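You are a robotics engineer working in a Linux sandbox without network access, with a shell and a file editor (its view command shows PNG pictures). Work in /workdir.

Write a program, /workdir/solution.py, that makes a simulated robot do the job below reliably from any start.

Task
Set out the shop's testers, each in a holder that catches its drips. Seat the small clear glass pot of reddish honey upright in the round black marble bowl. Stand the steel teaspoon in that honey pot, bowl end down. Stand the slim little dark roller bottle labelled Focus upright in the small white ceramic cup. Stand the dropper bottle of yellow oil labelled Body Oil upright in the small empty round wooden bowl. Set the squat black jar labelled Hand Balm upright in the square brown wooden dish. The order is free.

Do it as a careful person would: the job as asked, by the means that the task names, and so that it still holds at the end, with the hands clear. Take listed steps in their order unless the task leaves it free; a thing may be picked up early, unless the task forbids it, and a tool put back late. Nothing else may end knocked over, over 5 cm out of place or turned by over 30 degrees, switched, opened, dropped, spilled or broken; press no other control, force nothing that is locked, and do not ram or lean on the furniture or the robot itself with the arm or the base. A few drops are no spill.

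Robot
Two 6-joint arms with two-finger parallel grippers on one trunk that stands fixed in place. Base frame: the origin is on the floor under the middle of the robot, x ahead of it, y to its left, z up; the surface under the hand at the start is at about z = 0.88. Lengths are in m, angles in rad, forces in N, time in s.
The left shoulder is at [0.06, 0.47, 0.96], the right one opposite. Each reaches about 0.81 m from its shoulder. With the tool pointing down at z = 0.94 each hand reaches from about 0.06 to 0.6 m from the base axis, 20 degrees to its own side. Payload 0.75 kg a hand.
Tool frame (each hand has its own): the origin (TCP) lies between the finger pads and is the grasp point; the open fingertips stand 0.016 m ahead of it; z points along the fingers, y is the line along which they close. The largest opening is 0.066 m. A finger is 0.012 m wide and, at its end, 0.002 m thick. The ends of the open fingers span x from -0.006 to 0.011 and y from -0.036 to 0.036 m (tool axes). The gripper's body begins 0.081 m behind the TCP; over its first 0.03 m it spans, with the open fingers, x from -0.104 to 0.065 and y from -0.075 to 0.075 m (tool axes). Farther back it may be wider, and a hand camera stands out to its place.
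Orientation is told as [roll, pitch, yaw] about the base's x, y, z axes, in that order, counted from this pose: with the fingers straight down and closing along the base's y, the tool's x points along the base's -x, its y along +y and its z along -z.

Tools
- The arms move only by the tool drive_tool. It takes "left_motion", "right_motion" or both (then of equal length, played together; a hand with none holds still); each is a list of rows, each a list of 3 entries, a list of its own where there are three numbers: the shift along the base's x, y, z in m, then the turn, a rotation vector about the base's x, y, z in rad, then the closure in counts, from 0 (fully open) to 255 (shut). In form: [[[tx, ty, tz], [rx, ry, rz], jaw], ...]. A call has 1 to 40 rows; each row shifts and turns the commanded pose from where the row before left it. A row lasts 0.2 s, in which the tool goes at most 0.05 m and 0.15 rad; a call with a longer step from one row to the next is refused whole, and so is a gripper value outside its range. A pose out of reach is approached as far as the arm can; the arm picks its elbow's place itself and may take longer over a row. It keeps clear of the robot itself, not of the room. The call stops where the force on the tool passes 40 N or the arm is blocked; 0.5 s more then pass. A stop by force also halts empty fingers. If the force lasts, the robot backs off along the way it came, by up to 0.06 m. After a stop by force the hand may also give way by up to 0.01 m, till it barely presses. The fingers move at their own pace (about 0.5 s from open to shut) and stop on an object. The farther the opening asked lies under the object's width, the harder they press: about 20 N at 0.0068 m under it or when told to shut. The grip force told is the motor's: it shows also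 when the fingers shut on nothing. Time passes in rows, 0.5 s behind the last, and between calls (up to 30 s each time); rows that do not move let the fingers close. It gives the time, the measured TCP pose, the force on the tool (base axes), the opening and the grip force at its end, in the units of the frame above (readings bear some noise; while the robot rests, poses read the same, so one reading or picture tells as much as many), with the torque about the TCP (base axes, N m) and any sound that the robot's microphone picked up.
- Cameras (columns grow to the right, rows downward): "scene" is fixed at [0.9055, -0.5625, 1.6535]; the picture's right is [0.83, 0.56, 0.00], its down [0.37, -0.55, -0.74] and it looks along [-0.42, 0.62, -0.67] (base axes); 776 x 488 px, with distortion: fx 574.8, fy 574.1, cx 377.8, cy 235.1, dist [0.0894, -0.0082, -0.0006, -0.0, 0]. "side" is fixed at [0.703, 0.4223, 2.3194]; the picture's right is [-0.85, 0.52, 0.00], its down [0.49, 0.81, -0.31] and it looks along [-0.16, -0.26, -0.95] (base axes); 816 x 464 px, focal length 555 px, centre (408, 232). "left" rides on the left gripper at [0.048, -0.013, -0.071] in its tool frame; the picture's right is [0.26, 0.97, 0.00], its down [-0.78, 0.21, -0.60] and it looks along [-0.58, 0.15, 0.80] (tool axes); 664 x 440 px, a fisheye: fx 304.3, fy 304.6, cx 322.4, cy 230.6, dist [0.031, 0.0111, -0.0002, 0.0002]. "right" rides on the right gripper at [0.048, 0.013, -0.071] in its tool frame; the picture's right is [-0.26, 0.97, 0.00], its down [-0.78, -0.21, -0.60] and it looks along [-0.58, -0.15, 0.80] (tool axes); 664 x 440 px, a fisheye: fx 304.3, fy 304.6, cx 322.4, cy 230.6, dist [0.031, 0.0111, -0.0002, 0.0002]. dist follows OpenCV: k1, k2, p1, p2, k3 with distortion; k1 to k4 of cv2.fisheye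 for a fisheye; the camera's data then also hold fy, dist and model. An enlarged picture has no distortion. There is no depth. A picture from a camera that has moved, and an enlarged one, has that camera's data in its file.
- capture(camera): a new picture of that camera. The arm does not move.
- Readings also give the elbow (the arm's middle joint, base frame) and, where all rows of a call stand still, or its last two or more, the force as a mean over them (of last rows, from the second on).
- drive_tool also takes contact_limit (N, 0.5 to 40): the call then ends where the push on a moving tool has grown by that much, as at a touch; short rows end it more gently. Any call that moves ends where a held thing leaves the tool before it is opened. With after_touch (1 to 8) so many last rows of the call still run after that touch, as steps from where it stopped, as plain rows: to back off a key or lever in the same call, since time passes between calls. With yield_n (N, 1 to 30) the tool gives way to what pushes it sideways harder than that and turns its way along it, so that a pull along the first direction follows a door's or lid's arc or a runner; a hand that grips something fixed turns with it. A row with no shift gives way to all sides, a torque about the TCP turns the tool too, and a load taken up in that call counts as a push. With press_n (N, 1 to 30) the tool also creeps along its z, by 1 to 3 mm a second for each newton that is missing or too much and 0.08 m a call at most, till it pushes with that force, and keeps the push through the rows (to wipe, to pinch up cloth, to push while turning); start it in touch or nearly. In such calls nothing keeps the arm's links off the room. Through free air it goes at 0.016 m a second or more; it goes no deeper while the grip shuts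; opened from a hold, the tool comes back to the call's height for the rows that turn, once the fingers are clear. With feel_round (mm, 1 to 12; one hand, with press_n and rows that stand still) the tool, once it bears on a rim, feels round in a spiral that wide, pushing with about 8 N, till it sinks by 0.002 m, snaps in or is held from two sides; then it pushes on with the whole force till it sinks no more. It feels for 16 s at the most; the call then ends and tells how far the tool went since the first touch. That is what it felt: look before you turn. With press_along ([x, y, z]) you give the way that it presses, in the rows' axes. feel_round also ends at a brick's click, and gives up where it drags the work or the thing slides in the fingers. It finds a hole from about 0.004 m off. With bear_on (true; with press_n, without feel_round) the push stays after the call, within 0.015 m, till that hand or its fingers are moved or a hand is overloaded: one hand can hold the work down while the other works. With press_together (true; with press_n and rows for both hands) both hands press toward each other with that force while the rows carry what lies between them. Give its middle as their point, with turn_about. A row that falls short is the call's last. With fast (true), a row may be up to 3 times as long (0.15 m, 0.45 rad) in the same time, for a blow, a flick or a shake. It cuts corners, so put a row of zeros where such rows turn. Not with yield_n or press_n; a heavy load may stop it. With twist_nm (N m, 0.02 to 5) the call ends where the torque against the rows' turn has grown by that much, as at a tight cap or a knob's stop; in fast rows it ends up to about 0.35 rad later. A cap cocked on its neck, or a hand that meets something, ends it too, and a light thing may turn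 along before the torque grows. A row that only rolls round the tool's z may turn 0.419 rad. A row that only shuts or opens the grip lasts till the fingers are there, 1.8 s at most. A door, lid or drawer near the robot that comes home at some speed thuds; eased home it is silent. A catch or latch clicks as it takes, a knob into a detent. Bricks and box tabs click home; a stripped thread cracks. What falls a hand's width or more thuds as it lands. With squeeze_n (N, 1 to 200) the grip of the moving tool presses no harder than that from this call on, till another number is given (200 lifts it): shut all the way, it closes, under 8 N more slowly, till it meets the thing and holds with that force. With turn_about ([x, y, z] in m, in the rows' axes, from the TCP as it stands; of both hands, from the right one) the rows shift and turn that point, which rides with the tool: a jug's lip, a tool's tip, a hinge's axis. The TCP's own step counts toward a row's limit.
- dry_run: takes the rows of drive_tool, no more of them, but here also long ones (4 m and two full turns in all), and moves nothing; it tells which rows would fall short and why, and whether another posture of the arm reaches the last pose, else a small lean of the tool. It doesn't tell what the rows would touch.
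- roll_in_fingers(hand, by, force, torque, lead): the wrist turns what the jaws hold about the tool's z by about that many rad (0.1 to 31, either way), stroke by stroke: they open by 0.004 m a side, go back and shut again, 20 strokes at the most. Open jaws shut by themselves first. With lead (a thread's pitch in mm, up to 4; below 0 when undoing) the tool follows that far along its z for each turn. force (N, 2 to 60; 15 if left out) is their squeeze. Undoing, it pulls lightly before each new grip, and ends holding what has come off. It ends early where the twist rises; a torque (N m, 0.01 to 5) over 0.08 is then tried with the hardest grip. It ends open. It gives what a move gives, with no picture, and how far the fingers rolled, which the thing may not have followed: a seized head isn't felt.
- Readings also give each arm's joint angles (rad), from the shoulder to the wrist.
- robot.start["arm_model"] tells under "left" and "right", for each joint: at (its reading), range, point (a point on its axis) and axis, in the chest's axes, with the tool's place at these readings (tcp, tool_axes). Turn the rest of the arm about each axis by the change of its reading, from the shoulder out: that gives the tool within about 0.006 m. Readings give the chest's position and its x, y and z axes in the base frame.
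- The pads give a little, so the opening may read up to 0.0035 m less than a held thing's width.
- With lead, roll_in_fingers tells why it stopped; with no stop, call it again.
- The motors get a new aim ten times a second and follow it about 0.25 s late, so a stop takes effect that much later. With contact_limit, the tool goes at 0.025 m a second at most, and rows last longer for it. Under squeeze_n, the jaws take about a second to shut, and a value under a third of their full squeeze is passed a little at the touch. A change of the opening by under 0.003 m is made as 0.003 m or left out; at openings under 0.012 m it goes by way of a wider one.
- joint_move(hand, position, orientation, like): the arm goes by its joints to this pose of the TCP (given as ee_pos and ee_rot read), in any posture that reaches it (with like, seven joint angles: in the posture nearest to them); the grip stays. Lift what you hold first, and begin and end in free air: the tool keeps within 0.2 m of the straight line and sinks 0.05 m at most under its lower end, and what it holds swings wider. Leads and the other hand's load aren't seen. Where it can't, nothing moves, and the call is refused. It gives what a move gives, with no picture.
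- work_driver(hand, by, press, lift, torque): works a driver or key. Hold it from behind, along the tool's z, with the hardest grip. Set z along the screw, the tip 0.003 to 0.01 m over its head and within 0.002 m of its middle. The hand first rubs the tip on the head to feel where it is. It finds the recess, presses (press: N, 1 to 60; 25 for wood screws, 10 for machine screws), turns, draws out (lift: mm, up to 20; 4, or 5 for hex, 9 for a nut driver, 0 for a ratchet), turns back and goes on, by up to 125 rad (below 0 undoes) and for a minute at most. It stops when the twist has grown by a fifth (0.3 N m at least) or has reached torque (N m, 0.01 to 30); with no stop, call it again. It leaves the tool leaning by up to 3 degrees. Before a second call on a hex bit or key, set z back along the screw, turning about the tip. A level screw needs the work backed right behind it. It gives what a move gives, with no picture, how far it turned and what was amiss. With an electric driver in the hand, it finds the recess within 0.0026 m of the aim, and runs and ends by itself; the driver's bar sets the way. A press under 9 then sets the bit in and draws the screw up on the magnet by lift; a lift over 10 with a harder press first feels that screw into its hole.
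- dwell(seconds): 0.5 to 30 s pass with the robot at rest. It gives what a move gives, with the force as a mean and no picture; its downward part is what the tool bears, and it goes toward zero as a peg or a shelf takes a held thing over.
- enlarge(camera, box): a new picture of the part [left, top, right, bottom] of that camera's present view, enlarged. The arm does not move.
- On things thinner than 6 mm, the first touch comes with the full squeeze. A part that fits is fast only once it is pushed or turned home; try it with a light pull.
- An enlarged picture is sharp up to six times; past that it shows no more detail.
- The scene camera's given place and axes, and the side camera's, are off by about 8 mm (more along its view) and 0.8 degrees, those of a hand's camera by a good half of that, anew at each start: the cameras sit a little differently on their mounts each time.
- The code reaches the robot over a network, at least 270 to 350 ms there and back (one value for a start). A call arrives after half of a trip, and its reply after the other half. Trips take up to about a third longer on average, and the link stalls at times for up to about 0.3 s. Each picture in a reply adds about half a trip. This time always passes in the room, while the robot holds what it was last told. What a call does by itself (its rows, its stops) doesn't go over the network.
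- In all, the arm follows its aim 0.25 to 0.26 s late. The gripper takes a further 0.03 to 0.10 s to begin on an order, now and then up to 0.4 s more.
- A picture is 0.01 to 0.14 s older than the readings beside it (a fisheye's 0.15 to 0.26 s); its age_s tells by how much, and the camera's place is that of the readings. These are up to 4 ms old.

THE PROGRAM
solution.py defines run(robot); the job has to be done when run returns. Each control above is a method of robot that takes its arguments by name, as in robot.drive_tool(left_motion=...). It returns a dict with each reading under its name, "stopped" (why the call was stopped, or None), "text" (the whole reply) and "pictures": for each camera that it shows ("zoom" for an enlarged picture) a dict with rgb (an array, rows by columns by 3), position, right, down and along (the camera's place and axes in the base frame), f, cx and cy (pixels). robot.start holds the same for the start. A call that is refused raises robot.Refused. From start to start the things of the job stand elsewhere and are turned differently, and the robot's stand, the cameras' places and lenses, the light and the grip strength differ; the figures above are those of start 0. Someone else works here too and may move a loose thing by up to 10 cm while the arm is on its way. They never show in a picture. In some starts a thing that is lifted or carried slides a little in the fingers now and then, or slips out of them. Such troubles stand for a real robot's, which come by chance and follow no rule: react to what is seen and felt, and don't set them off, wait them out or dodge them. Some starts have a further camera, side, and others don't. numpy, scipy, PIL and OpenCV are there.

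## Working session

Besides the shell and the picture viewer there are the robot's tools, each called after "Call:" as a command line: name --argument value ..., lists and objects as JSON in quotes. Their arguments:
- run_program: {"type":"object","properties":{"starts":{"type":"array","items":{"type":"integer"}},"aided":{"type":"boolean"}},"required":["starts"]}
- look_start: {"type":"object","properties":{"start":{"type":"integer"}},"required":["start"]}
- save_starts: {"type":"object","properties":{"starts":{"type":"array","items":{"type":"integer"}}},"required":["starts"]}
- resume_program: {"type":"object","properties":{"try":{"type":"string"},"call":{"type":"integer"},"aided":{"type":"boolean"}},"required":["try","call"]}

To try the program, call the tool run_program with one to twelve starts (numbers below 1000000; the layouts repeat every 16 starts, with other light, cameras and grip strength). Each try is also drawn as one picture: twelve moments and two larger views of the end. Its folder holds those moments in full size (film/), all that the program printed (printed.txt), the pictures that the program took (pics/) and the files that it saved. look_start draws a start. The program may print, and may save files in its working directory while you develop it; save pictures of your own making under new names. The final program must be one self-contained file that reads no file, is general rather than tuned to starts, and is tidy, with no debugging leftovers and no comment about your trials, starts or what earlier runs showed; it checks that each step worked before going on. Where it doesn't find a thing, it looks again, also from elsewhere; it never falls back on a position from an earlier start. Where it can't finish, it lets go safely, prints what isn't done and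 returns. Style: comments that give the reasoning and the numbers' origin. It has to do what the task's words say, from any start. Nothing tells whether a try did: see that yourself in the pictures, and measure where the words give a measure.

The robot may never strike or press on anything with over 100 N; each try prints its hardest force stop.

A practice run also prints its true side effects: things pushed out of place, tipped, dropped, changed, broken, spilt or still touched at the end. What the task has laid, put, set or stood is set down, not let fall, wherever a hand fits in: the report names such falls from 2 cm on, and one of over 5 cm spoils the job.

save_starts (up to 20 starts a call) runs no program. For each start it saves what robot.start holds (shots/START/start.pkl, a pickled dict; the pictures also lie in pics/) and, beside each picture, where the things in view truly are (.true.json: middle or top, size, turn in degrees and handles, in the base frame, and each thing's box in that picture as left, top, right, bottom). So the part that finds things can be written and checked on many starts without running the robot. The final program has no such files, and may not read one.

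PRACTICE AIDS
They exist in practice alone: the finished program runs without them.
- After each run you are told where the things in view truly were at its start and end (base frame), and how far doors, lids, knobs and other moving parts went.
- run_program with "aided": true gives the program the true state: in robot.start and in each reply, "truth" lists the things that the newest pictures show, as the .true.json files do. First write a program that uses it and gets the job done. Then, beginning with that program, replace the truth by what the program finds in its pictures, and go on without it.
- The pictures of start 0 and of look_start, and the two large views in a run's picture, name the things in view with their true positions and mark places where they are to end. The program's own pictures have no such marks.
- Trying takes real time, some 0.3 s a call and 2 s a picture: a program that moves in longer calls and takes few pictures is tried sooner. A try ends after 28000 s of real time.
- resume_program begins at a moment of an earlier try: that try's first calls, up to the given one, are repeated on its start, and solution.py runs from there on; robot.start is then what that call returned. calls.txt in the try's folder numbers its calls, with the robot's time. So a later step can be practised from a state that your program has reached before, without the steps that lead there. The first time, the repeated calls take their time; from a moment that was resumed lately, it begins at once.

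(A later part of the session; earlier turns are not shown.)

View /workdir/v/a.jpg

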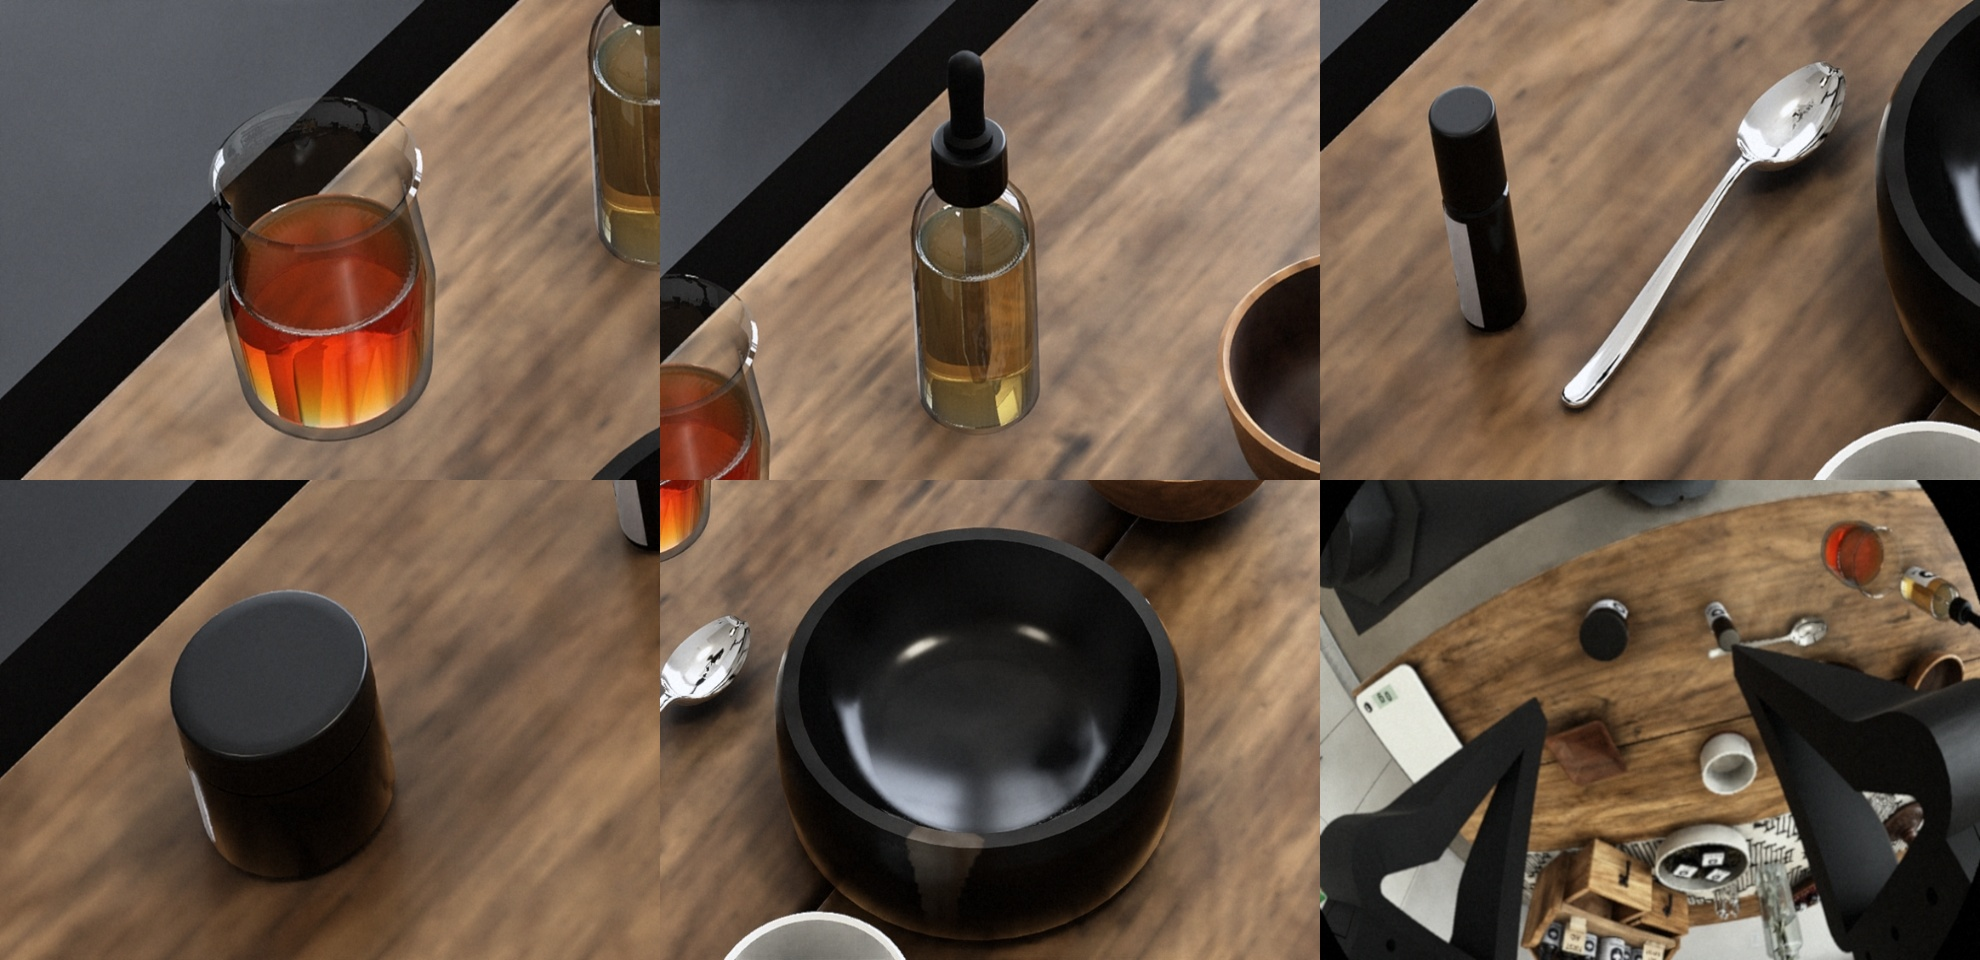

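```bash
cd /workdir; cat > lib0.py <<'E'
import numpy as np, json, pickle, cv2
from scipy.spatial.transform import Rotation as Rot
from scipy.optimize import least_squares
def camRp(p):
    R=np.array([p['right'],p['down'],p['along']],float).T
    u,s,vt=np.linalg.svd(R)
    return u@vt,np.array(p['position'],float)
def proj_c(p,X):
    f=p['f'];fy=p.get('fy',f);m=p.get('model')
    if m=='fisheye':
        r=np.hypot(X[...,0],X[...,1])+1e-12; th=np.arctan2(r,X[...,2]);k=p['dist'];t2=th*th
        d=th*(1+t2*(k[0]+t2*(k[1]+t2*(k[2]+t2*k[3]))))/r
        x=X[...,0]*d;y=X[...,1]*d
    else:
        x=X[...,0]/X[...,2];y=X[...,1]/X[...,2]
        if m=='radial':
            k1,k2,p1,p2,k3=p['dist'];r2=x*x+y*y;d=1+r2*(k1+r2*(k2+r2*k3))
            x,y=x*d+2*p1*x*y+p2*(r2+2*x*x),y*d+p1*(r2+2*y*y)+2*p2*x*y
    return np.stack([f*x+p['cx'],fy*y+p['cy']],-1)
def proj(p,R,c,X): return proj_c(p,(X-c)@R)
def corners(t):
    s=np.array(t['size'])/2
    C=np.array([[a,b,c] for a in(-1,1) for b in(-1,1) for c in(-1,1)])*s
    return Rot.from_euler('z',t['yaw'],degrees=True).apply(C)+t['centre']
def truepose(p,things,verbose=False,skip=('carved pedestal tray',)):
    R0,c0=camRp(p);H,W=p['rgb'].shape[:2]
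    T=[t for t in things if 'box' in t and t['name'] not in skip and t.get('tilt',0)==0]
    def res(x):
        R=Rot.from_rotvec(x[:3]).as_matrix()@R0;c=c0+x[3:]
        o=[]
        for t in T:
            u=proj(p,R,c,corners(t));b=np.r_[u.min(0),u.max(0)];B=np.array(t['box'])
            ok=(B>1)&(B<np.array([W,H,W,H])-2)
            o.append((b-B)*ok)
        return np.concatenate(o)
    r=least_squares(res,np.zeros(6),loss='soft_l1',f_scale=1,x_scale=[1,1,1,.3,.3,.3])
    if verbose:
        for t,e in zip(T,r.fun.reshape(-1,4)): print(t['name'],e.round(1))
    return r.x,np.sqrt(np.mean(r.fun**2)),len(T)
E
cat > t1.py <<'E'
from lib0 import *
np.set_printoptions(suppress=True,linewidth=200)
for s in range(16):
    st=pickle.load(open(f'shots/{s}/start.pkl','rb'))
    for c in ('scene','side','left','right'):
        T=json.load(open(f'shots/{s}/pics/000_{c}.true.json'))['things']
        x,e,n=truepose(st['pictures'][c],T,s==0 and c in('scene','left'))
        print(s,c.ljust(6),np.degrees(x[:3]).round(2),(x[3:]*1000).round(1),round(e,2),n)
E
python3 t1.py
```

```text
glass honey pot [-2.9 -2.4  1.4  2.4]
roller bottle [-2.3 -8.7  2.   0.3]
dropper bottle [ -5.7 -10.4   0.7   3.2]
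hand balm jar [ -1.9 -17.7   7.3  -0. ]
teaspoon [-7.2 -3.5  1.4  1.9]
small black cap [0.  1.3 2.2 2.2]
dropper cap [-4.6  0.1  0.5 22. ]
salve jar lid [-0.2 -5.4  9.   2.9]
small wooden bowl [-14.2  -3.3   0.3  17.6]
square wooden dish [ 5.8 -2.1 -2.2  0. ]
0 scene  [-3.41 -5.4   0.71] [-20.6  36.3 140.7] 6.89 10
0 side   [12.15 -9.76 -1.64] [-239.6 -314.3  211.7] 3.69 10
glass honey pot [-0.2  0.8  0.4  0.4]
roller bottle [-2.   0.7  2.6  3.2]
dropper bottle [-11.8  -5.2   1.8  12.8]
hand balm jar [-1.6  6.2 -0.5 -1.5]
teaspoon [-0.4  0.5 -0.4 -1.1]
small black cap [ 8.8 -0.7  5.  -3.7]
dropper cap [-12.4 -31.4   1.8   0.8]
salve jar lid [11.2  4.3 -1.  -5.6]
small wooden bowl [-15.2 -22.6   0.2   0.7]
square wooden dish [ 2.3  5.2 -1.5 -4.9]
0 left   [1.13 3.03 3.39] [ -1.2 -16.6  37.2] 8.12 10
0 right  [-2.01  0.75 -2.9 ] [11.2  0.6  5.4] 10.27 10
1 scene  [ 4.8  -1.45  0.1 ] [-54.4 -33.2 129.8] 5.23 10
1 side   [ 0.12 -3.41  0.08] [-64.8   2.8  14.6] 1.98 8
1 left   [-0.14  2.87  2.29] [ 5.  -7.5 25.2] 15.24 8
1 right  [2.45 0.05 5.45] [ -8.8 -36.4  14.5] 14.88 8
2 scene  [-3.78 -6.2  -0.13] [-58.5  19.7 135.7] 7.35 10
2 side   [ 7.18 -9.81 -3.34] [-141.6 -150.6  161.8] 3.73 10
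2 left   [-0.93 -0.07  3.73] [-14.3  -0.8  19.8] 12.14 10
2 right  [2.98 3.27 2.01] [-1.9 -0.1 22.3] 17.59 10
3 scene  [ 1.59 -0.96  0.18] [ 17.1 -13.6  23.9] 4.25 10
3 side   [ 8.72 -5.43 -1.31] [ -94.5 -159.    97.5] 3.49 10
3 left   [ 3.67 -3.25  7.21] [-14.7 -18.1  23.7] 10.94 10
3 right  [0.82 0.34 1.65] [  5.1 -13.1   0.5] 12.27 9
4 scene  [ 4.08  1.1  -1.7 ] [ 99.2  57.5 138.4] 5.56 10
4 side   [ 7.96 -6.44 -1.45] [-103.4 -147.3  124.2] 3.68 10
4 left   [3.38 0.58 1.68] [-13.7 -19.8  29.3] 10.0 10
4 right  [ 2.6   2.   -3.79] [-5.1 -0.9  8.4] 6.75 8
5 scene  [ 2.88 -4.59 -3.33] [ 63.5  21.1 185. ] 6.73 10
5 side   [-5.74 -9.87 -0.18] [-231.5  133.5  173.7] 5.26 10
5 left   [ 2.13  0.1  -2.56] [-0.8  8.5 19.5] 11.47 10
5 right  [-1.22  3.29  1.28] [11.1 13.1 25.2] 15.43 10
6 scene  [-7.25 -7.43  3.26] [-123.2  194.6  325.7] 4.58 10
6 side   [  8.56 -11.23  -2.3 ] [-205.4 -179.4  104.9] 3.43 9
6 left   [4.88 0.85 2.71] [-4.6 -5.9 26.7] 13.59 10
6 right  [-0.14  0.03 -0.37] [10.9 -3.   7.8] 9.62 8
7 scene  [ 3.98 -1.03 -2.11] [ 88.1  26.1 169.5] 4.86 10
7 side   [ 8.15 -6.94 -1.15] [-142.8 -191.9  192.4] 4.36 10
7 left   [0.28 6.46 5.93] [-11.3 -24.6  47.5] 13.34 9
7 right  [-0.57  1.85 -2.29] [ 9.4  1.7 15.3] 9.44 10
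8 scene  [-4.83 -4.69  2.01] [-38.2  62.3 195.4] 5.66 10
8 side   [  2.46 -10.73  -1.89] [-190.5  -67.5  106.5] 3.0 10
8 left   [-0.99 -3.93  0.61] [-14.6  10.3  -7.6] 15.68 9
8 right  [-1.17  3.79 -0.03] [ 2.4 11.3 30.1] 11.6 10
9 scene  [-3.13 -2.63  1.68] [ 24.1  27.2 123.1] 7.61 10
9 side   [-11.74 -10.02  -1.02] [-238.2  288.9  170.2] 4.81 10
9 left   [ 0.09  5.   -0.9 ] [-0.2  6.8 35.1] 11.44 10
9 right  [-7.74 -0.43 -2.48] [-13.3  39.1  30.9] 13.19 10
10 scene  [-3.83 -0.99 -0.19] [ 5.5 21.8 96.7] 7.14 10
10 side   [ 8.23 -8.64 -0.92] [-161.7 -149.5  129.2] 3.52 10
10 left   [0.05 0.96 2.82] [ -8.4 -21.5  27.2] 9.84 9
10 right  [1.44 3.39 3.18] [-1.2 -4.  26.5] 12.94 10
11 scene  [-6.66 -6.53  0.48] [-111.6  107.1  126.5] 5.24 10
11 side   [10.77 -8.81 -3.3 ] [-139.6 -211.1  198.9] 3.92 10
11 left   [ 6.27 -2.48  9.68] [-34.6 -44.9  30.1] 13.26 9
11 right  [ 0.54  4.96 -0.8 ] [22.6 -4.7 26.5] 15.28 10
12 scene  [-3.31 -9.36  0.22] [-122.2   21.7  163.1] 8.08 10
12 side   [14.73  0.59  0.58] [  14.3 -347.8  250.8] 4.08 10
12 left   [ 3.76 -1.36  4.6 ] [-18.8 -28.1  31.1] 12.13 10
12 right  [-2.01  4.26 -4.42] [ 7.7 12.6 34.9] 20.52 9
13 scene  [-6.01 -9.79  2.21] [-131.9  106.9  165.8] 6.65 10
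13 side   [10.03 -7.82 -1.76] [-134.7 -192.3  139.1] 3.83 10
13 left   [1.3  1.13 2.51] [ -1.1 -18.5  31.6] 11.0 9
13 right  [-2.64  0.05  1.51] [16.1 -0.8  4.2] 10.62 10
14 scene  [-5.61 -9.33  0.9 ] [-90.4  58.  196.9] 6.76 10
14 side   [  0.74 -12.15  -1.58] [-221.1  -21.8   92.6] 3.6 10
14 left   [ 0.1  -0.7   2.73] [-12.3   3.5  22.9] 12.25 10
14 right  [ 2.01 -4.35  1.71] [-27.4  -7.7   5.9] 7.15 8
15 scene  [-5.26 -5.93  2.27] [ 14.9  18.2 186. ] 6.01 10
15 side   [-4.8  -9.16  1.13] [-159.3   88.6   95.3] 5.53 10
15 left   [ 0.59 -0.28  4.12] [-10.  -18.   19.4] 11.97 10
15 right  [ 1.12  3.87 -2.73] [20.9 -8.4 17.1] 10.12 10
```

```bash
cd /workdir; cat > solution.py <<'E'
import numpy as np, pickle, time
from scipy.spatial.transform import Rotation as Rot
R0=np.diag([-1.,1,-1])
SH={'left':np.array([0.06,0.47,0.96]),'right':np.array([0.06,-0.47,0.96])}
def toolR(az,tilt):
    return Rot.from_euler('yz',[-tilt,az]).as_matrix()@R0
def run(robot):
    log=[]; last={'r':robot.start}; jaw={'left':0,'right':0}
    def pose(h):
        r=last['r']; return np.array(r[h+'_ee_pos']),Rot.from_euler('xyz',r[h+'_ee_rot']).as_matrix()@R0
    def go(h,p,R,j=None):
        p0,Ra=pose(h)
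        if j is not None: jaw[h]=j
        d=np.array(p)-p0; w=Rot.from_matrix(R@Ra.T).as_rotvec()
        n=int(max(np.linalg.norm(d)/0.04,np.linalg.norm(w)/0.13))+1
        rows=[[list(d/n),list(w/n),jaw[h]]]*n+[[[0,0,0],[0,0,0],jaw[h]]]*2
        r=robot.drive_tool(**{h+'_motion':rows}); last['r']=r
        p1,R1=pose(h)
        print(h,np.round(p,3),'err',np.round((p1-p)*1000,1),np.degrees(Rot.from_matrix(R1@R.T).as_rotvec()).round(1),r[h+'_joint angles'],r['stopped'])
    def shot(h,tag=''):
        r=robot.capture(camera=h); rd=robot.dwell(seconds=0.5); 
        log.append(dict(cam=h,tag=tag,pic=r['pictures'][h],read={k:v for k,v in last['r'].items() if k not in('pictures','truth','text')},after={k:v for k,v in rd.items() if k not in('pictures','truth','text')}))
        last['r']=rd
    def zoom(cam,X,half,tag):
        p=robot.start['pictures'][cam]
        v=np.array([p['right'],p['down'],p['along']])@(np.array(X)-p['position'])
        u=p['f']*v[:2]/v[2]+[p['cx'],p['cy']]; hw=half*p['f']/v[2]
        H,W=p['rgb'].shape[:2]
        b=[max(0,u[0]-hw),max(0,u[1]-hw*H/W),min(W,u[0]+hw),min(H,u[1]+hw*H/W)]
        try:
            r=robot.enlarge(camera=cam,box=[int(x) for x in b])
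            log.append(dict(cam=cam,tag=tag,pic=r['pictures']['zoom']))
        except robot.Refused as e: print(e)
    def rad(h,p): return np.arctan2(p[1]-SH[h][1],p[0]-SH[h][0])
    park={'left':[0.2,0.55,1.2],'right':[0.2,-0.55,1.2]}
    park={'left':[0.3,0.6,1.15],'right':[0.3,-0.6,1.15]}
    for h in SH: go(h,park[h],toolR(0,0))
    for cam in ('scene','side'):
        if cam not in robot.start['pictures']: continue
        r=robot.capture(camera=cam); log.append(dict(cam=cam,tag='full',pic=r['pictures'][cam]))
        zoom(cam,[0.42,0,0.88],0.45,'wide')
        for y in (-0.25,0,0.25): zoom(cam,[0.42,y,0.88],0.25,'tile')
    for h,s in (('right',-1),('left',1)):
        for (x,y,z,daz,t) in [(0.33,0.42,1.1,0,0),(0.4,0.42,1.0,0,0),(0.4,0.42,0.93,0,0),(0.4,0.42,0.93,0,0.6),(0.4,0.42,1.06,0,0.6),(0.33,0.25,1.12,0,0),(0.33,0.1,1.12,0,0),(0.33,0.1,1.12,1.0,0),(0.33,0.1,1.12,2.2,0),(0.33,0.1,1.12,0,0),(0.33,0.1,1.12,-1.2,0),(0.33,0.1,1.12,0,0.3),(0.33,0.0,1.06,0,0.6),
                  (0.45,0.0,1.06,0,0.6),(0.5,0.05,1.06,0.5,0.6),(0.5,0.2,1.06,0,0.3),(0.45,0.2,1.06,0,0),(0.45,0.3,1.06,0,0),(0.45,0.3,1.15,0,0),(0.33,0.2,1.15,0,-0.4),(0.33,0.2,1.06,0,-0.4),(0.33,0.2,1.06,1.2,-0.4),(0.33,0.2,1.2,0.8,-0.2)]:
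            p=np.array([x,s*y,z]); go(h,p,toolR(rad(h,p)+s*daz,t)); shot(h)
        go(h,[0.4,s*0.3,1.08],toolR(0,0))
        for cam in ('scene','side'):
            if cam in robot.start['pictures']: zoom(cam,[0.4,s*0.3,1.15],0.2,'gripper')
        for j in (0,80,160,255):
            go(h,[0.4,s*0.3,1.08],toolR(0,0),j); shot(h,'jaw%d'%j); print(last['r'][h+'_opening'])
        go(h,park[h],toolR(0,0),0)
    pickle.dump((robot.start,log),open('log.pkl','wb'))
E
```

```text
(no output)
```

Call:
run_program --starts '[0,1]'

```text
start 0: the program ran to its end; ended at 243 s after 182 calls; force stops 0; side effects: none; picture: runs/003_start0/film.png
truly, at the start (base frame, m): glass honey pot middle [0.294, 0.081, 0.914], turned 113.0 degrees; black marble bowl top [0.483, 0.052, 0.899], turned -2.0 degrees; roller bottle middle [0.33, -0.07, 0.909], turned -90.0 degrees; cup top [0.508, -0.086, 0.885], turned 55.0 degrees; dropper bottle middle [0.34, 0.18, 0.923], turned -90.0 degrees; small bowl top [0.465, 0.222, 0.887], turned -2.0 degrees; hand balm jar middle [0.31, -0.18, 0.899], turned -90.0 degrees; square wooden dish top [0.45, -0.262, 0.886], turned 95.0 degrees; teaspoon middle [0.37, -0.016, 0.887], turned 92.0 degrees; honey pot top [0.294, 0.081, 0.885], turned 113.0 degrees; carved pedestal tray middle [0.811, 0.291, 0.984], turned -120.0 degrees; small black cap middle [0.33, -0.07, 0.94], turned -90.0 degrees; dropper cap middle [0.34, 0.18, 0.944], turned -90.0 degrees; salve jar lid middle [0.31, -0.18, 0.915], turned -90.0 degrees; small wooden bowl middle [0.465, 0.222, 0.901], turned -2.0 degrees; square wooden dish middle [0.45, -0.262, 0.89], turned 95.0 degrees
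truly, at the end (base frame, m): glass honey pot middle [0.294, 0.081, 0.914], turned 113.0 degrees; black marble bowl top [0.483, 0.052, 0.899], turned -2.0 degrees; roller bottle middle [0.33, -0.07, 0.909], turned -90.0 degrees; cup top [0.508, -0.086, 0.885], turned 55.0 degrees; dropper bottle middle [0.34, 0.18, 0.923], turned -90.0 degrees; small bowl top [0.465, 0.222, 0.887], turned -2.0 degrees; hand balm jar middle [0.31, -0.18, 0.899], turned -90.0 degrees; square wooden dish top [0.45, -0.262, 0.886], turned 95.0 degrees; teaspoon middle [0.37, -0.016, 0.887], turned 92.0 degrees; honey pot top [0.294, 0.081, 0.885], turned 113.0 degrees; carved pedestal tray middle [0.811, 0.291, 0.984], turned -120.0 degrees; kitchen scale tare button middle [0.274, -0.59, 0.899], slid to -0.0 (shut 0.0, open 0.002); kitchen scale middle [0.36, -0.535, 0.889], turned -90.0 degrees; rubber stamp middle [0.29, 0.88, 0.919], turned -90.0 degrees; dropper cap middle [0.659, 0.589, 0.935], turned -155.0 degrees; painted terracotta bowl middle [0.64, 0.629, 0.911], turned -82.0 degrees
truly, parts that move: kitchen scale tare button slides from 0 (shut) to 2 (open) mm: -0 at the start, -0 to -0 on the way, -0 at the end; right pine drawer slides from 0 (shut) to 100 (open) mm: 90 at the start, 90 to 90 on the way, 90 at the end
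33 0.1  1.12] err [-0.1 -1.7 -1.5] [ 0.6  0.  -0.5] [0.946, 0.447, 0.0, 0.735, -0.007, 1.969, 0.993] None
left [0.33 0.1  1.12] err [ 0.  -0.7 -0.2] [ 1.  -0.2 -0.3] [0.948, 0.449, 0.0, 0.73, -0.014, 1.974, 2.196] None
left [0.33 0.1  1.12] err [-1.   1.   1.7] [0.7 1.4 0.2] [0.935, 0.457, 0.0, 0.707, 0.014, 2.002, 0.003] None
left [0.33 0.1  1.12] err [ 1.3 -1.7 -2.3] [ 0.3  1.1 -0. ] [0.935, 0.457, 0.0, 0.721, 0.012, 1.979, -1.203] None
left [0.33 0.1  1.12] err [ 3.4 -1.5 -9.7] [1.9 0.3 0.1] [0.944, 0.185, 0.0, 1.189, -0.017, 1.499, 0.0] None
left [0.33 0.   1.06] err [-3.3  3.7 13.2] [-1.6 -0.9  0.3] [1.054, 0.206, 0.0, 1.389, -0.007, 0.916, 0.012] None
left [0.45 0.   1.06] err [-1.6  0.3 -4.4] [ 0.4  0.2 -0.2] [0.881, 0.515, 0.0, 0.955, -0.002, 1.08, -0.003] None
left [0.5  0.05 1.06] err [ 0.  -2.2  2.5] [ 0.1 -0.3 -0.3] [0.871, 0.597, 0.0, 0.798, -0.349, 1.251, 0.628] None
left [0.5  0.2  1.06] err [  5.7  -1.4 -14.2] [0.9 1.2 0.6] [0.548, 0.389, 0.0, 1.103, -0.003, 1.375, 0.007] None
left [0.45 0.2  1.06] err [-3.2  5.1 14.4] [-0.9 -1.3  0.3] [0.6, 0.389, 0.0, 0.983, 0.0, 1.742, -0.002] None
left [0.45 0.3  1.06] err [  3.   -5.2 -10.2] [ 0.7  1.6 -0.3] [0.419, 0.269, 0.0, 1.248, 0.002, 1.656, 0.002] None
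left [0.45 0.3  1.15] err [-2.8  0.6 11.3] [-0.9 -1.7  0.2] [0.412, 0.305, 0.0, 0.806, 0.003, 1.997, 0.003] None
left [0.33 0.2  1.15] err [60.7 55.4  6.1] [ -7.5 -10.9  11.4] [0.585, 0.346, 0.0, 0.773, -0.023, 2.192, -0.009] None
left [0.33 0.2  1.06] err [0.8 1.3 0.8] [-0.4 -0.3 -0.3] [0.782, 0.349, 0.0, 1.141, -0.002, 2.042, -0.01] None
left [0.33 0.2  1.06] err [  1.1  -2.6 -11. ] [ 1.7  1.7 -0.3] [0.618, 0.232, 0.0, 1.361, 0.342, 1.791, 1.068] None
left [0.33 0.2  1.2 ] err [ -3.7   3.  -20.2] [-1.9  1.6  4.5] [0.689, 0.274, 0.0, 0.805, 0.227, 2.192, 0.901] None
left [0.4  0.3  1.08] err [ 2.2  0.  -8. ] [ 0.4  1.2 -0.4] [0.459, 0.094, 0.0, 1.415, 0.003, 1.656, 0.45] None
left [0.4  0.3  1.08] err [ 1.3  0.9 -3.5] [0.5 0.4 0.1] [0.463, 0.08, 0.0, 1.415, -0.003, 1.655, 0.463] None
0.066
left [0.4  0.3  1.08] err [ 0.6  0.4 -1.7] [ 0.2  0.2 -0. ] [0.463, 0.077, 0.0, 1.414, 0.0, 1.656, 0.463] None
0.045
left [0.4  0.3  1.08] err [-0.5 -0.3  0.8] [ 0.  -0.1  0. ] [0.466, 0.072, 0.0, 1.414, 0.0, 1.656, 0.464] None
0.025
left [0.4  0.3  1.08] err [-0.2 -0.7  1.5] [ 0.  -0.2  0. ] [0.466, 0.072, 0.0, 1.412, 0.0, 1.655, 0.464] None
0.0
left [0.3  0.6  1.15] err [-2.  -0.9  7.9] [-1.2 -1.5  0.1] [-0.52, -0.253, 0.0, 1.511, 0.033, 1.871, -0.508] None

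start 1: the program ran to its end; ended at 240 s after 182 calls; force stops 0; side effects: none; picture: runs/003_start1/film.png
truly, at the start (base frame, m): glass honey pot middle [0.413, 0.142, 0.914], turned 8.0 degrees; black marble bowl top [0.612, 0.137, 0.899], turned -161.0 degrees; roller bottle middle [0.43, -0.02, 0.909], turned -90.0 degrees; cup top [0.574, -0.057, 0.885], turned 36.0 degrees; dropper bottle middle [0.44, 0.23, 0.923], turned -90.0 degrees; small bowl top [0.56, 0.323, 0.887], turned -18.0 degrees; hand balm jar middle [0.41, -0.13, 0.899], turned -90.0 degrees; square wooden dish top [0.424, -0.221, 0.886], turned -29.0 degrees; teaspoon middle [0.367, -0.01, 0.887], turned -87.0 degrees; honey pot top [0.413, 0.142, 0.885], turned 8.0 degrees; carved pedestal tray middle [0.911, 0.341, 0.984], turned -120.0 degrees; small black cap middle [0.43, -0.02, 0.94], turned -90.0 degrees; salve jar lid middle [0.41, -0.13, 0.915], turned -90.0 degrees; dropper cap middle [0.44, 0.23, 0.944], turned -90.0 degrees; square wooden dish middle [0.424, -0.221, 0.89], turned -29.0 degrees; white ceramic cup middle [0.574, -0.057, 0.9], turned 36.0 degrees
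truly, at the end (base frame, m): glass honey pot middle [0.413, 0.142, 0.914], turned 8.0 degrees; black marble bowl top [0.612, 0.137, 0.899], turned -161.0 degrees; roller bottle middle [0.43, -0.02, 0.909], turned -90.0 degrees; cup top [0.574, -0.057, 0.885], turned 36.0 degrees; dropper bottle middle [0.44, 0.23, 0.923], turned -90.0 degrees; small bowl top [0.56, 0.323, 0.887], turned -18.0 degrees; hand balm jar middle [0.41, -0.13, 0.899], turned -90.0 degrees; square wooden dish top [0.424, -0.221, 0.886], turned -29.0 degrees; teaspoon middle [0.367, -0.01, 0.887], turned -87.0 degrees; honey pot top [0.413, 0.142, 0.885], turned 8.0 degrees; carved pedestal tray middle [0.911, 0.341, 0.984], turned -120.0 degrees; kitchen scale tare button middle [0.374, -0.54, 0.899], slid to -0.0 (shut 0.0, open 0.002); kitchen scale middle [0.46, -0.485, 0.889], turned -90.0 degrees; rubber stamp middle [0.39, 0.93, 0.919], turned -90.0 degrees; dropper cap middle [0.44, 0.23, 0.944], turned -90.0 degrees
truly, parts that move: kitchen scale tare button slides from 0 (shut) to 2 (open) mm: -0 at the start, -0 to -0 on the way, -0 at the end
eft [0.33 0.1  1.12] err [ 0.7 -1.4 -1.4] [ 0.7 -0.1 -0.3] [0.944, 0.45, 0.0, 0.731, -0.007, 1.97, 0.993] None
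left [0.33 0.1  1.12] err [ 0.3  0.  -1.5] [ 1.3 -0.1 -0.1] [0.946, 0.45, 0.0, 0.731, -0.016, 1.977, 2.196] None
left [0.33 0.1  1.12] err [-2.1  0.7  3.8] [0.7 1.7 0.3] [0.935, 0.464, 0.0, 0.688, 0.019, 2.016, 0.007] None
left [0.33 0.1  1.12] err [ 2.1 -2.1 -6.2] [0.8 1.2 0.3] [0.935, 0.464, 0.0, 0.724, 0.01, 1.977, -1.197] None
left [0.33 0.1  1.12] err [ 3.1 -1.5 -6.2] [ 2.4 -0.1 -0. ] [0.949, 0.19, 0.0, 1.169, -0.03, 1.517, 0.002] None
left [0.33 0.   1.06] err [-2.9  6.3 14.7] [-1.8 -0.8  0.4] [1.049, 0.195, 0.0, 1.398, -0.003, 0.913, 0.009] None
left [0.45 0.   1.06] err [-3.  -1.9 -6.6] [ 0.4  0.4 -0.3] [0.885, 0.518, 0.0, 0.956, 0.0, 1.077, 0.0] None
left [0.5  0.05 1.06] err [ 0.4 -0.4  0.8] [ 0.6 -0.4 -0.1] [0.871, 0.593, 0.0, 0.812, -0.356, 1.246, 0.632] None
left [0.5  0.2  1.06] err [  5.6  -3.9 -13.6] [0.5 1.3 0.7] [0.55, 0.393, 0.0, 1.098, 0.002, 1.377, 0.01] None
left [0.45 0.2  1.06] err [-3.4  4.9 15.9] [-0.8 -1.2  0.1] [0.6, 0.393, 0.0, 0.972, 0.0, 1.751, -0.003] None
left [0.45 0.3  1.06] err [  1.2  -4.1 -10.8] [ 0.6  1.5 -0.5] [0.419, 0.258, 0.0, 1.265, 0.0, 1.646, -0.002] None
left [0.45 0.3  1.15] err [-2.   0.8 12.4] [-0.9 -1.5 -0.1] [0.408, 0.316, 0.0, 0.787, 0.003, 2.009, -0.002] None
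left [0.33 0.2  1.15] err [63.7 55.7  6.6] [ -8.  -11.3  11.8] [0.578, 0.351, 0.0, 0.764, -0.019, 2.187, -0.009] None
left [0.33 0.2  1.06] err [0.5 2.1 2.1] [-0.  -0.  -0.1] [0.782, 0.353, 0.0, 1.134, -0.003, 2.054, -0.007] None
left [0.33 0.2  1.06] err [  1.6  -3.5 -12.5] [ 1.6  1.6 -0.7] [0.62, 0.234, 0.0, 1.363, 0.34, 1.787, 1.061] None
left [0.33 0.2  1.2 ] err [ -1.9   1.8 -23.1] [-2.   1.9  5.4] [0.686, 0.279, 0.0, 0.812, 0.234, 2.183, 0.913] None
left [0.4  0.3  1.08] err [ 1.4 -1.9 -9.9] [ 0.8  1.9 -0.4] [0.464, 0.103, 0.0, 1.41, 0.003, 1.665, 0.457] None
left [0.4  0.3  1.08] err [ 0.6 -0.5 -0.1] [ 0.1 -0.  -0.2] [0.464, 0.075, 0.0, 1.412, 0.0, 1.655, 0.459] None
0.066
left [0.4  0.3  1.08] err [ 0.4  0.3 -0.4] [-0.  -0.3 -0.1] [0.464, 0.072, 0.0, 1.419, -0.003, 1.648, 0.461] None
0.045
left [0.4  0.3  1.08] err [-0.1  0.2  0. ] [-0.2 -0.1  0.1] [0.463, 0.07, 0.0, 1.419, 0.002, 1.649, 0.464] None
0.025
left [0.4  0.3  1.08] err [-0.1  1.1  0.5] [ 0.  -0.2  0.2] [0.461, 0.068, 0.0, 1.419, 0.0, 1.651, 0.464] None
0.0
left [0.3  0.6  1.15] err [-3.2 -0.7  8.4] [-0.9 -1.3  0.1] [-0.518, -0.255, 0.0, 1.511, 0.024, 1.874, -0.51] None
```

```bash
cd /workdir; ls runs; cat runs/*_start1/printed.txt
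```

```text
002_start0
003_start0
003_start1
left [0.3  0.6  1.15] err [-1.6 -0.9  5.1] [-0.9 -0.1  0.2] [-0.508, -0.241, 0.0, 1.51, 0.016, 1.881, -0.499] None
right [ 0.3  -0.6   1.15] err [ 0.1 -0.5  7.9] [ 1.2 -0.2 -0.2] [-0.511, -0.23, 0.0, 1.491, 0.019, 1.89, -0.503] None
right [ 0.33 -0.42  1.1 ] err [-0.7 -1.8  3.7] [ 0.2 -0.4  0.2] [0.175, -0.279, 0.0, 1.721, 0.002, 1.693, -0.012] None
right [ 0.4  -0.42  1.  ] err [-1.6  0.9 -0.2] [0.1 0.1 0.2] [0.148, -0.035, 0.0, 1.815, 0.002, 1.363, -0.002] None
right [ 0.4  -0.42  0.93] err [0.5 0.5 0.6] [0.1 0.1 0.1] [0.147, 0.044, 0.0, 1.963, 0.002, 1.138, -0.002] None
right [ 0.4  -0.42  0.93] err [ 0.3 -1.7 -9.5] [-0.6  1.5 -0.6] [0.147, -0.218, 0.0, 2.419, -0.028, 0.368, 0.03] None
right [ 0.4  -0.42  1.06] err [ 1.8 -0.8 -4.1] [-0.   0.3  0.1] [0.141, -0.407, 0.0, 2.103, 0.003, 0.852, -0.007] None
right [ 0.33 -0.25  1.12] err [-0.8 -1.   9.4] [ 1.1 -1.1 -0.3] [0.681, -0.035, 0.0, 1.381, 0.003, 1.77, 0.002] None
right [ 0.33 -0.1   1.12] err [ 1.8 -0.8 -1.9] [0.1 0.4 0. ] [0.934, 0.433, 0.0, 0.759, 0.007, 1.951, -0.005] None
right [ 0.33 -0.1   1.12] err [-0.4  2.2  0.3] [-0.6  0.   0.3] [0.946, 0.452, 0.0, 0.721, -0.005, 1.977, 0.997] None
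right [ 0.33 -0.1   1.12] err [ 0.1  1.7 -2.5] [-1.2 -0.1 -0.1] [0.948, 0.454, 0.0, 0.73, -0.014, 1.974, 2.203] None
right [ 0.33 -0.1   1.12] err [-2.  -0.4  4.3] [-0.5  1.1 -0.1] [0.939, 0.457, 0.0, 0.7, 0.012, 2.005, 0.003] None
right [ 0.33 -0.1   1.12] err [ 1.3  0.6 -4.6] [-0.9  1.2 -0. ] [0.935, 0.459, 0.0, 0.728, 0.007, 1.981, -1.203] None
right [ 0.33 -0.1   1.12] err [ 3.3  1.6 -8.9] [-2.3 -0.  -0.2] [0.948, 0.188, 0.0, 1.18, -0.026, 1.508, 0.005] None
right [ 0.33 -0.    1.06] err [-2.4 -6.2 16.1] [ 1.6 -0.9 -0.2] [1.049, 0.199, 0.0, 1.389, -0.003, 0.923, 0.003] None
right [ 0.45 -0.    1.06] err [-2.5  2.3 -6.2] [-0.3  0.3  0.5] [0.883, 0.52, 0.0, 0.956, 0.002, 1.072, -0.005] None
right [ 0.5  -0.05  1.06] err [-0.7  0.4  0.6] [-0.2 -0.1  0.1] [0.871, 0.59, 0.0, 0.815, -0.349, 1.246, 0.634] None
right [ 0.5  -0.2   1.06] err [  5.9   2.7 -15.5] [-0.6  1.1 -0.6] [0.55, 0.389, 0.0, 1.11, 0.0, 1.367, 0.009] None
right [ 0.45 -0.2   1.06] err [-3.1 -4.6 18. ] [ 1.  -1.5 -0.4] [0.6, 0.393, 0.0, 0.965, 0.0, 1.752, 0.002] None
right [ 0.45 -0.3   1.06] err [  1.4   2.9 -13. ] [-0.8  1.9  0.3] [0.415, 0.262, 0.0, 1.267, 0.0, 1.648, -0.002] None
right [ 0.45 -0.3   1.15] err [-2.  -0.8 13.5] [ 0.8 -1.7  0.3] [0.412, 0.316, 0.0, 0.782, 0.0, 2.012, -0.005] None
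right [ 0.33 -0.2   1.15] err [ 64.4 -55.7   7.8] [  8.2 -11.8 -11.6] [0.579, 0.349, 0.0, 0.759, -0.023, 2.183, -0.012] None
right [ 0.33 -0.2   1.06] err [-2.1 -0.2 -1.8] [-0.6  0.6  0.2] [0.789, 0.36, 0.0, 1.14, 0.0, 2.056, 0.0] None
right [ 0.33 -0.2   1.06] err [  2.8   2.6 -10.7] [-2.   1.2  0.3] [0.62, 0.234, 0.0, 1.356, 0.333, 1.791, 1.068] None
right [ 0.33 -0.2   1.2 ] err [ -2.4  -2.2 -21.1] [ 2.2  1.5 -5.4] [0.686, 0.272, 0.0, 0.81, 0.23, 2.182, 0.913] None
right [ 0.4  -0.3   1.08] err [  1.8   3.4 -11.4] [-0.7  2.   0.6] [0.468, 0.106, 0.0, 1.408, 0.005, 1.663, 0.457] None
right [ 0.4  -0.3   1.08] err [0.1 0.  0.1] [-0.1 -0.2  0.3] [0.464, 0.072, 0.0, 1.415, -0.003, 1.653, 0.457] None
0.066
right [ 0.4  -0.3   1.08] err [ 0.  -0.3  0.3] [-0.1 -0.2  0.1] [0.464, 0.072, 0.0, 1.417, -0.002, 1.653, 0.461] None
0.045
right [ 0.4  -0.3   1.08] err [ 0.2 -0.4  1. ] [-0.  -0.3 -0.1] [0.463, 0.07, 0.0, 1.415, -0.002, 1.653, 0.464] None
0.025
right [ 0.4  -0.3   1.08] err [-0.1 -0.4  1.4] [ 0.2 -0.3 -0.2] [0.463, 0.068, 0.0, 1.415, 0.0, 1.653, 0.464] None
0.0
right [ 0.3  -0.6   1.15] err [-2.9 -0.8  4.3] [ 1.  -0.3  0. ] [-0.518, -0.244, 0.0, 1.517, 0.017, 1.874, -0.513] None
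left [0.33 0.42 1.1 ] err [-1.1  0.8  3.5] [-0.1 -0.5 -0.4] [0.182, -0.281, 0.0, 1.724, 0.0, 1.691, -0.01] None
left [0.4  0.42 1.  ] err [-0.4 -1.6 -0.7] [-0.  -0.2 -0.3] [0.152, -0.033, 0.0, 1.813, 0.0, 1.358, 0.0] None
left [0.4  0.42 0.93] err [ 0.  -0.6  0.6] [0.  0.2 0. ] [0.148, 0.044, 0.0, 1.963, -0.002, 1.138, 0.0] None
left [0.4  0.42 0.93] err [-0.2  2.3 -7.9] [-0.   1.3  0.6] [0.14, -0.225, 0.0, 2.423, 0.0, 0.367, 0.003] None
left [0.4  0.42 1.06] err [ 1.6 -0.9 -3.3] [-0.1  0.6 -0.3] [0.143, -0.405, 0.0, 2.098, 0.009, 0.859, -0.012] None
left [0.33 0.25 1.12] err [0.7 2.8 7.7] [-1.1 -1.2  0.6] [0.675, -0.037, 0.0, 1.388, 0.0, 1.763, 0.002] None
left [0.33 0.1  1.12] err [ 0.3 -1.7 -1.7] [ 0.2  0.2 -0.3] [0.941, 0.445, 0.0, 0.74, 0.0, 1.963, -0.005] None
left [0.33 0.1  1.12] err [ 0.7 -1.4 -1.4] [ 0.7 -0.1 -0.3] [0.944, 0.45, 0.0, 0.731, -0.007, 1.97, 0.993] None
left [0.33 0.1  1.12] err [ 0.3  0.  -1.5] [ 1.3 -0.1 -0.1] [0.946, 0.45, 0.0, 0.731, -0.016, 1.977, 2.196] None
left [0.33 0.1  1.12] err [-2.1  0.7  3.8] [0.7 1.7 0.3] [0.935, 0.464, 0.0, 0.688, 0.019, 2.016, 0.007] None
left [0.33 0.1  1.12] err [ 2.1 -2.1 -6.2] [0.8 1.2 0.3] [0.935, 0.464, 0.0, 0.724, 0.01, 1.977, -1.197] None
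left [0.33 0.1  1.12] err [ 3.1 -1.5 -6.2] [ 2.4 -0.1 -0. ] [0.949, 0.19, 0.0, 1.169, -0.03, 1.517, 0.002] None
left [0.33 0.   1.06] err [-2.9  6.3 14.7] [-1.8 -0.8  0.4] [1.049, 0.195, 0.0, 1.398, -0.003, 0.913, 0.009] None
left [0.45 0.   1.06] err [-3.  -1.9 -6.6] [ 0.4  0.4 -0.3] [0.885, 0.518, 0.0, 0.956, 0.0, 1.077, 0.0] None
left [0.5  0.05 1.06] err [ 0.4 -0.4  0.8] [ 0.6 -0.4 -0.1] [0.871, 0.593, 0.0, 0.812, -0.356, 1.246, 0.632] None
left [0.5  0.2  1.06] err [  5.6  -3.9 -13.6] [0.5 1.3 0.7] [0.55, 0.393, 0.0, 1.098, 0.002, 1.377, 0.01] None
left [0.45 0.2  1.06] err [-3.4  4.9 15.9] [-0.8 -1.2  0.1] [0.6, 0.393, 0.0, 0.972, 0.0, 1.751, -0.003] None
left [0.45 0.3  1.06] err [  1.2  -4.1 -10.8] [ 0.6  1.5 -0.5] [0.419, 0.258, 0.0, 1.265, 0.0, 1.646, -0.002] None
left [0.45 0.3  1.15] err [-2.   0.8 12.4] [-0.9 -1.5 -0.1] [0.408, 0.316, 0.0, 0.787, 0.003, 2.009, -0.002] None
left [0.33 0.2  1.15] err [63.7 55.7  6.6] [ -8.  -11.3  11.8] [0.578, 0.351, 0.0, 0.764, -0.019, 2.187, -0.009] None
left [0.33 0.2  1.06] err [0.5 2.1 2.1] [-0.  -0.  -0.1] [0.782, 0.353, 0.0, 1.134, -0.003, 2.054, -0.007] None
left [0.33 0.2  1.06] err [  1.6  -3.5 -12.5] [ 1.6  1.6 -0.7] [0.62, 0.234, 0.0, 1.363, 0.34, 1.787, 1.061] None
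left [0.33 0.2  1.2 ] err [ -1.9   1.8 -23.1] [-2.   1.9  5.4] [0.686, 0.279, 0.0, 0.812, 0.234, 2.183, 0.913] None
left [0.4  0.3  1.08] err [ 1.4 -1.9 -9.9] [ 0.8  1.9 -0.4] [0.464, 0.103, 0.0, 1.41, 0.003, 1.665, 0.457] None
left [0.4  0.3  1.08] err [ 0.6 -0.5 -0.1] [ 0.1 -0.  -0.2] [0.464, 0.075, 0.0, 1.412, 0.0, 1.655, 0.459] None
0.066
left [0.4  0.3  1.08] err [ 0.4  0.3 -0.4] [-0.  -0.3 -0.1] [0.464, 0.072, 0.0, 1.419, -0.003, 1.648, 0.461] None
0.045
left [0.4  0.3  1.08] err [-0.1  0.2  0. ] [-0.2 -0.1  0.1] [0.463, 0.07, 0.0, 1.419, 0.002, 1.649, 0.464] None
0.025
left [0.4  0.3  1.08] err [-0.1  1.1  0.5] [ 0.  -0.2  0.2] [0.461, 0.068, 0.0, 1.419, 0.0, 1.651, 0.464] None
0.0
left [0.3  0.6  1.15] err [-3.2 -0.7  8.4] [-0.9 -1.3  0.1] [-0.518, -0.255, 0.0, 1.511, 0.024, 1.874, -0.51] None
```

```bash
cd /workdir; cat > mont.py <<'E'
import cv2,numpy as np
def mont(ims,cols,path,size=None,rgb=True):
    if size is None: size=ims[0].shape[1::-1]
    o=[]
    for im in ims:
        if im.ndim==2: im=np.dstack([im]*3)
        im=np.clip(im,0,255).astype(np.uint8)
        if rgb: im=im[...,::-1]
        k=min(size[0]/im.shape[1],size[1]/im.shape[0])
        r=cv2.resize(im,(int(im.shape[1]*k),int(im.shape[0]*k)),interpolation=cv2.INTER_AREA if k<1 else cv2.INTER_CUBIC)
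        c=np.zeros((size[1],size[0],3),np.uint8);c[:r.shape[0],:r.shape[1]]=r;o.append(c)
    while len(o)%cols: o.append(np.zeros_like(o[0]))
    cv2.imwrite(path,np.vstack([np.hstack(o[i:i+cols]) for i in range(0,len(o),cols)]),[cv2.IMWRITE_JPEG_QUALITY,92])
E
python3 -c "
import pickle
from mont import *
st,log=pickle.load(open('runs/003_start0/log.pkl','rb'))
R=[l['pic']['rgb'] for l in log if l['cam']=='right']
mont([R[i] for i in (1,2,3,8,12,13,24,25,26)],3,'v/a.jpg',(560,372))
st1,log1=pickle.load(open('runs/003_start1/log.pkl','rb'))
mont([l['pic']['rgb'] for l in log+log1 if l['tag']=='gripper'][:6],2,'v/b.jpg',(776,488))
"
```

```text
(no output)
```

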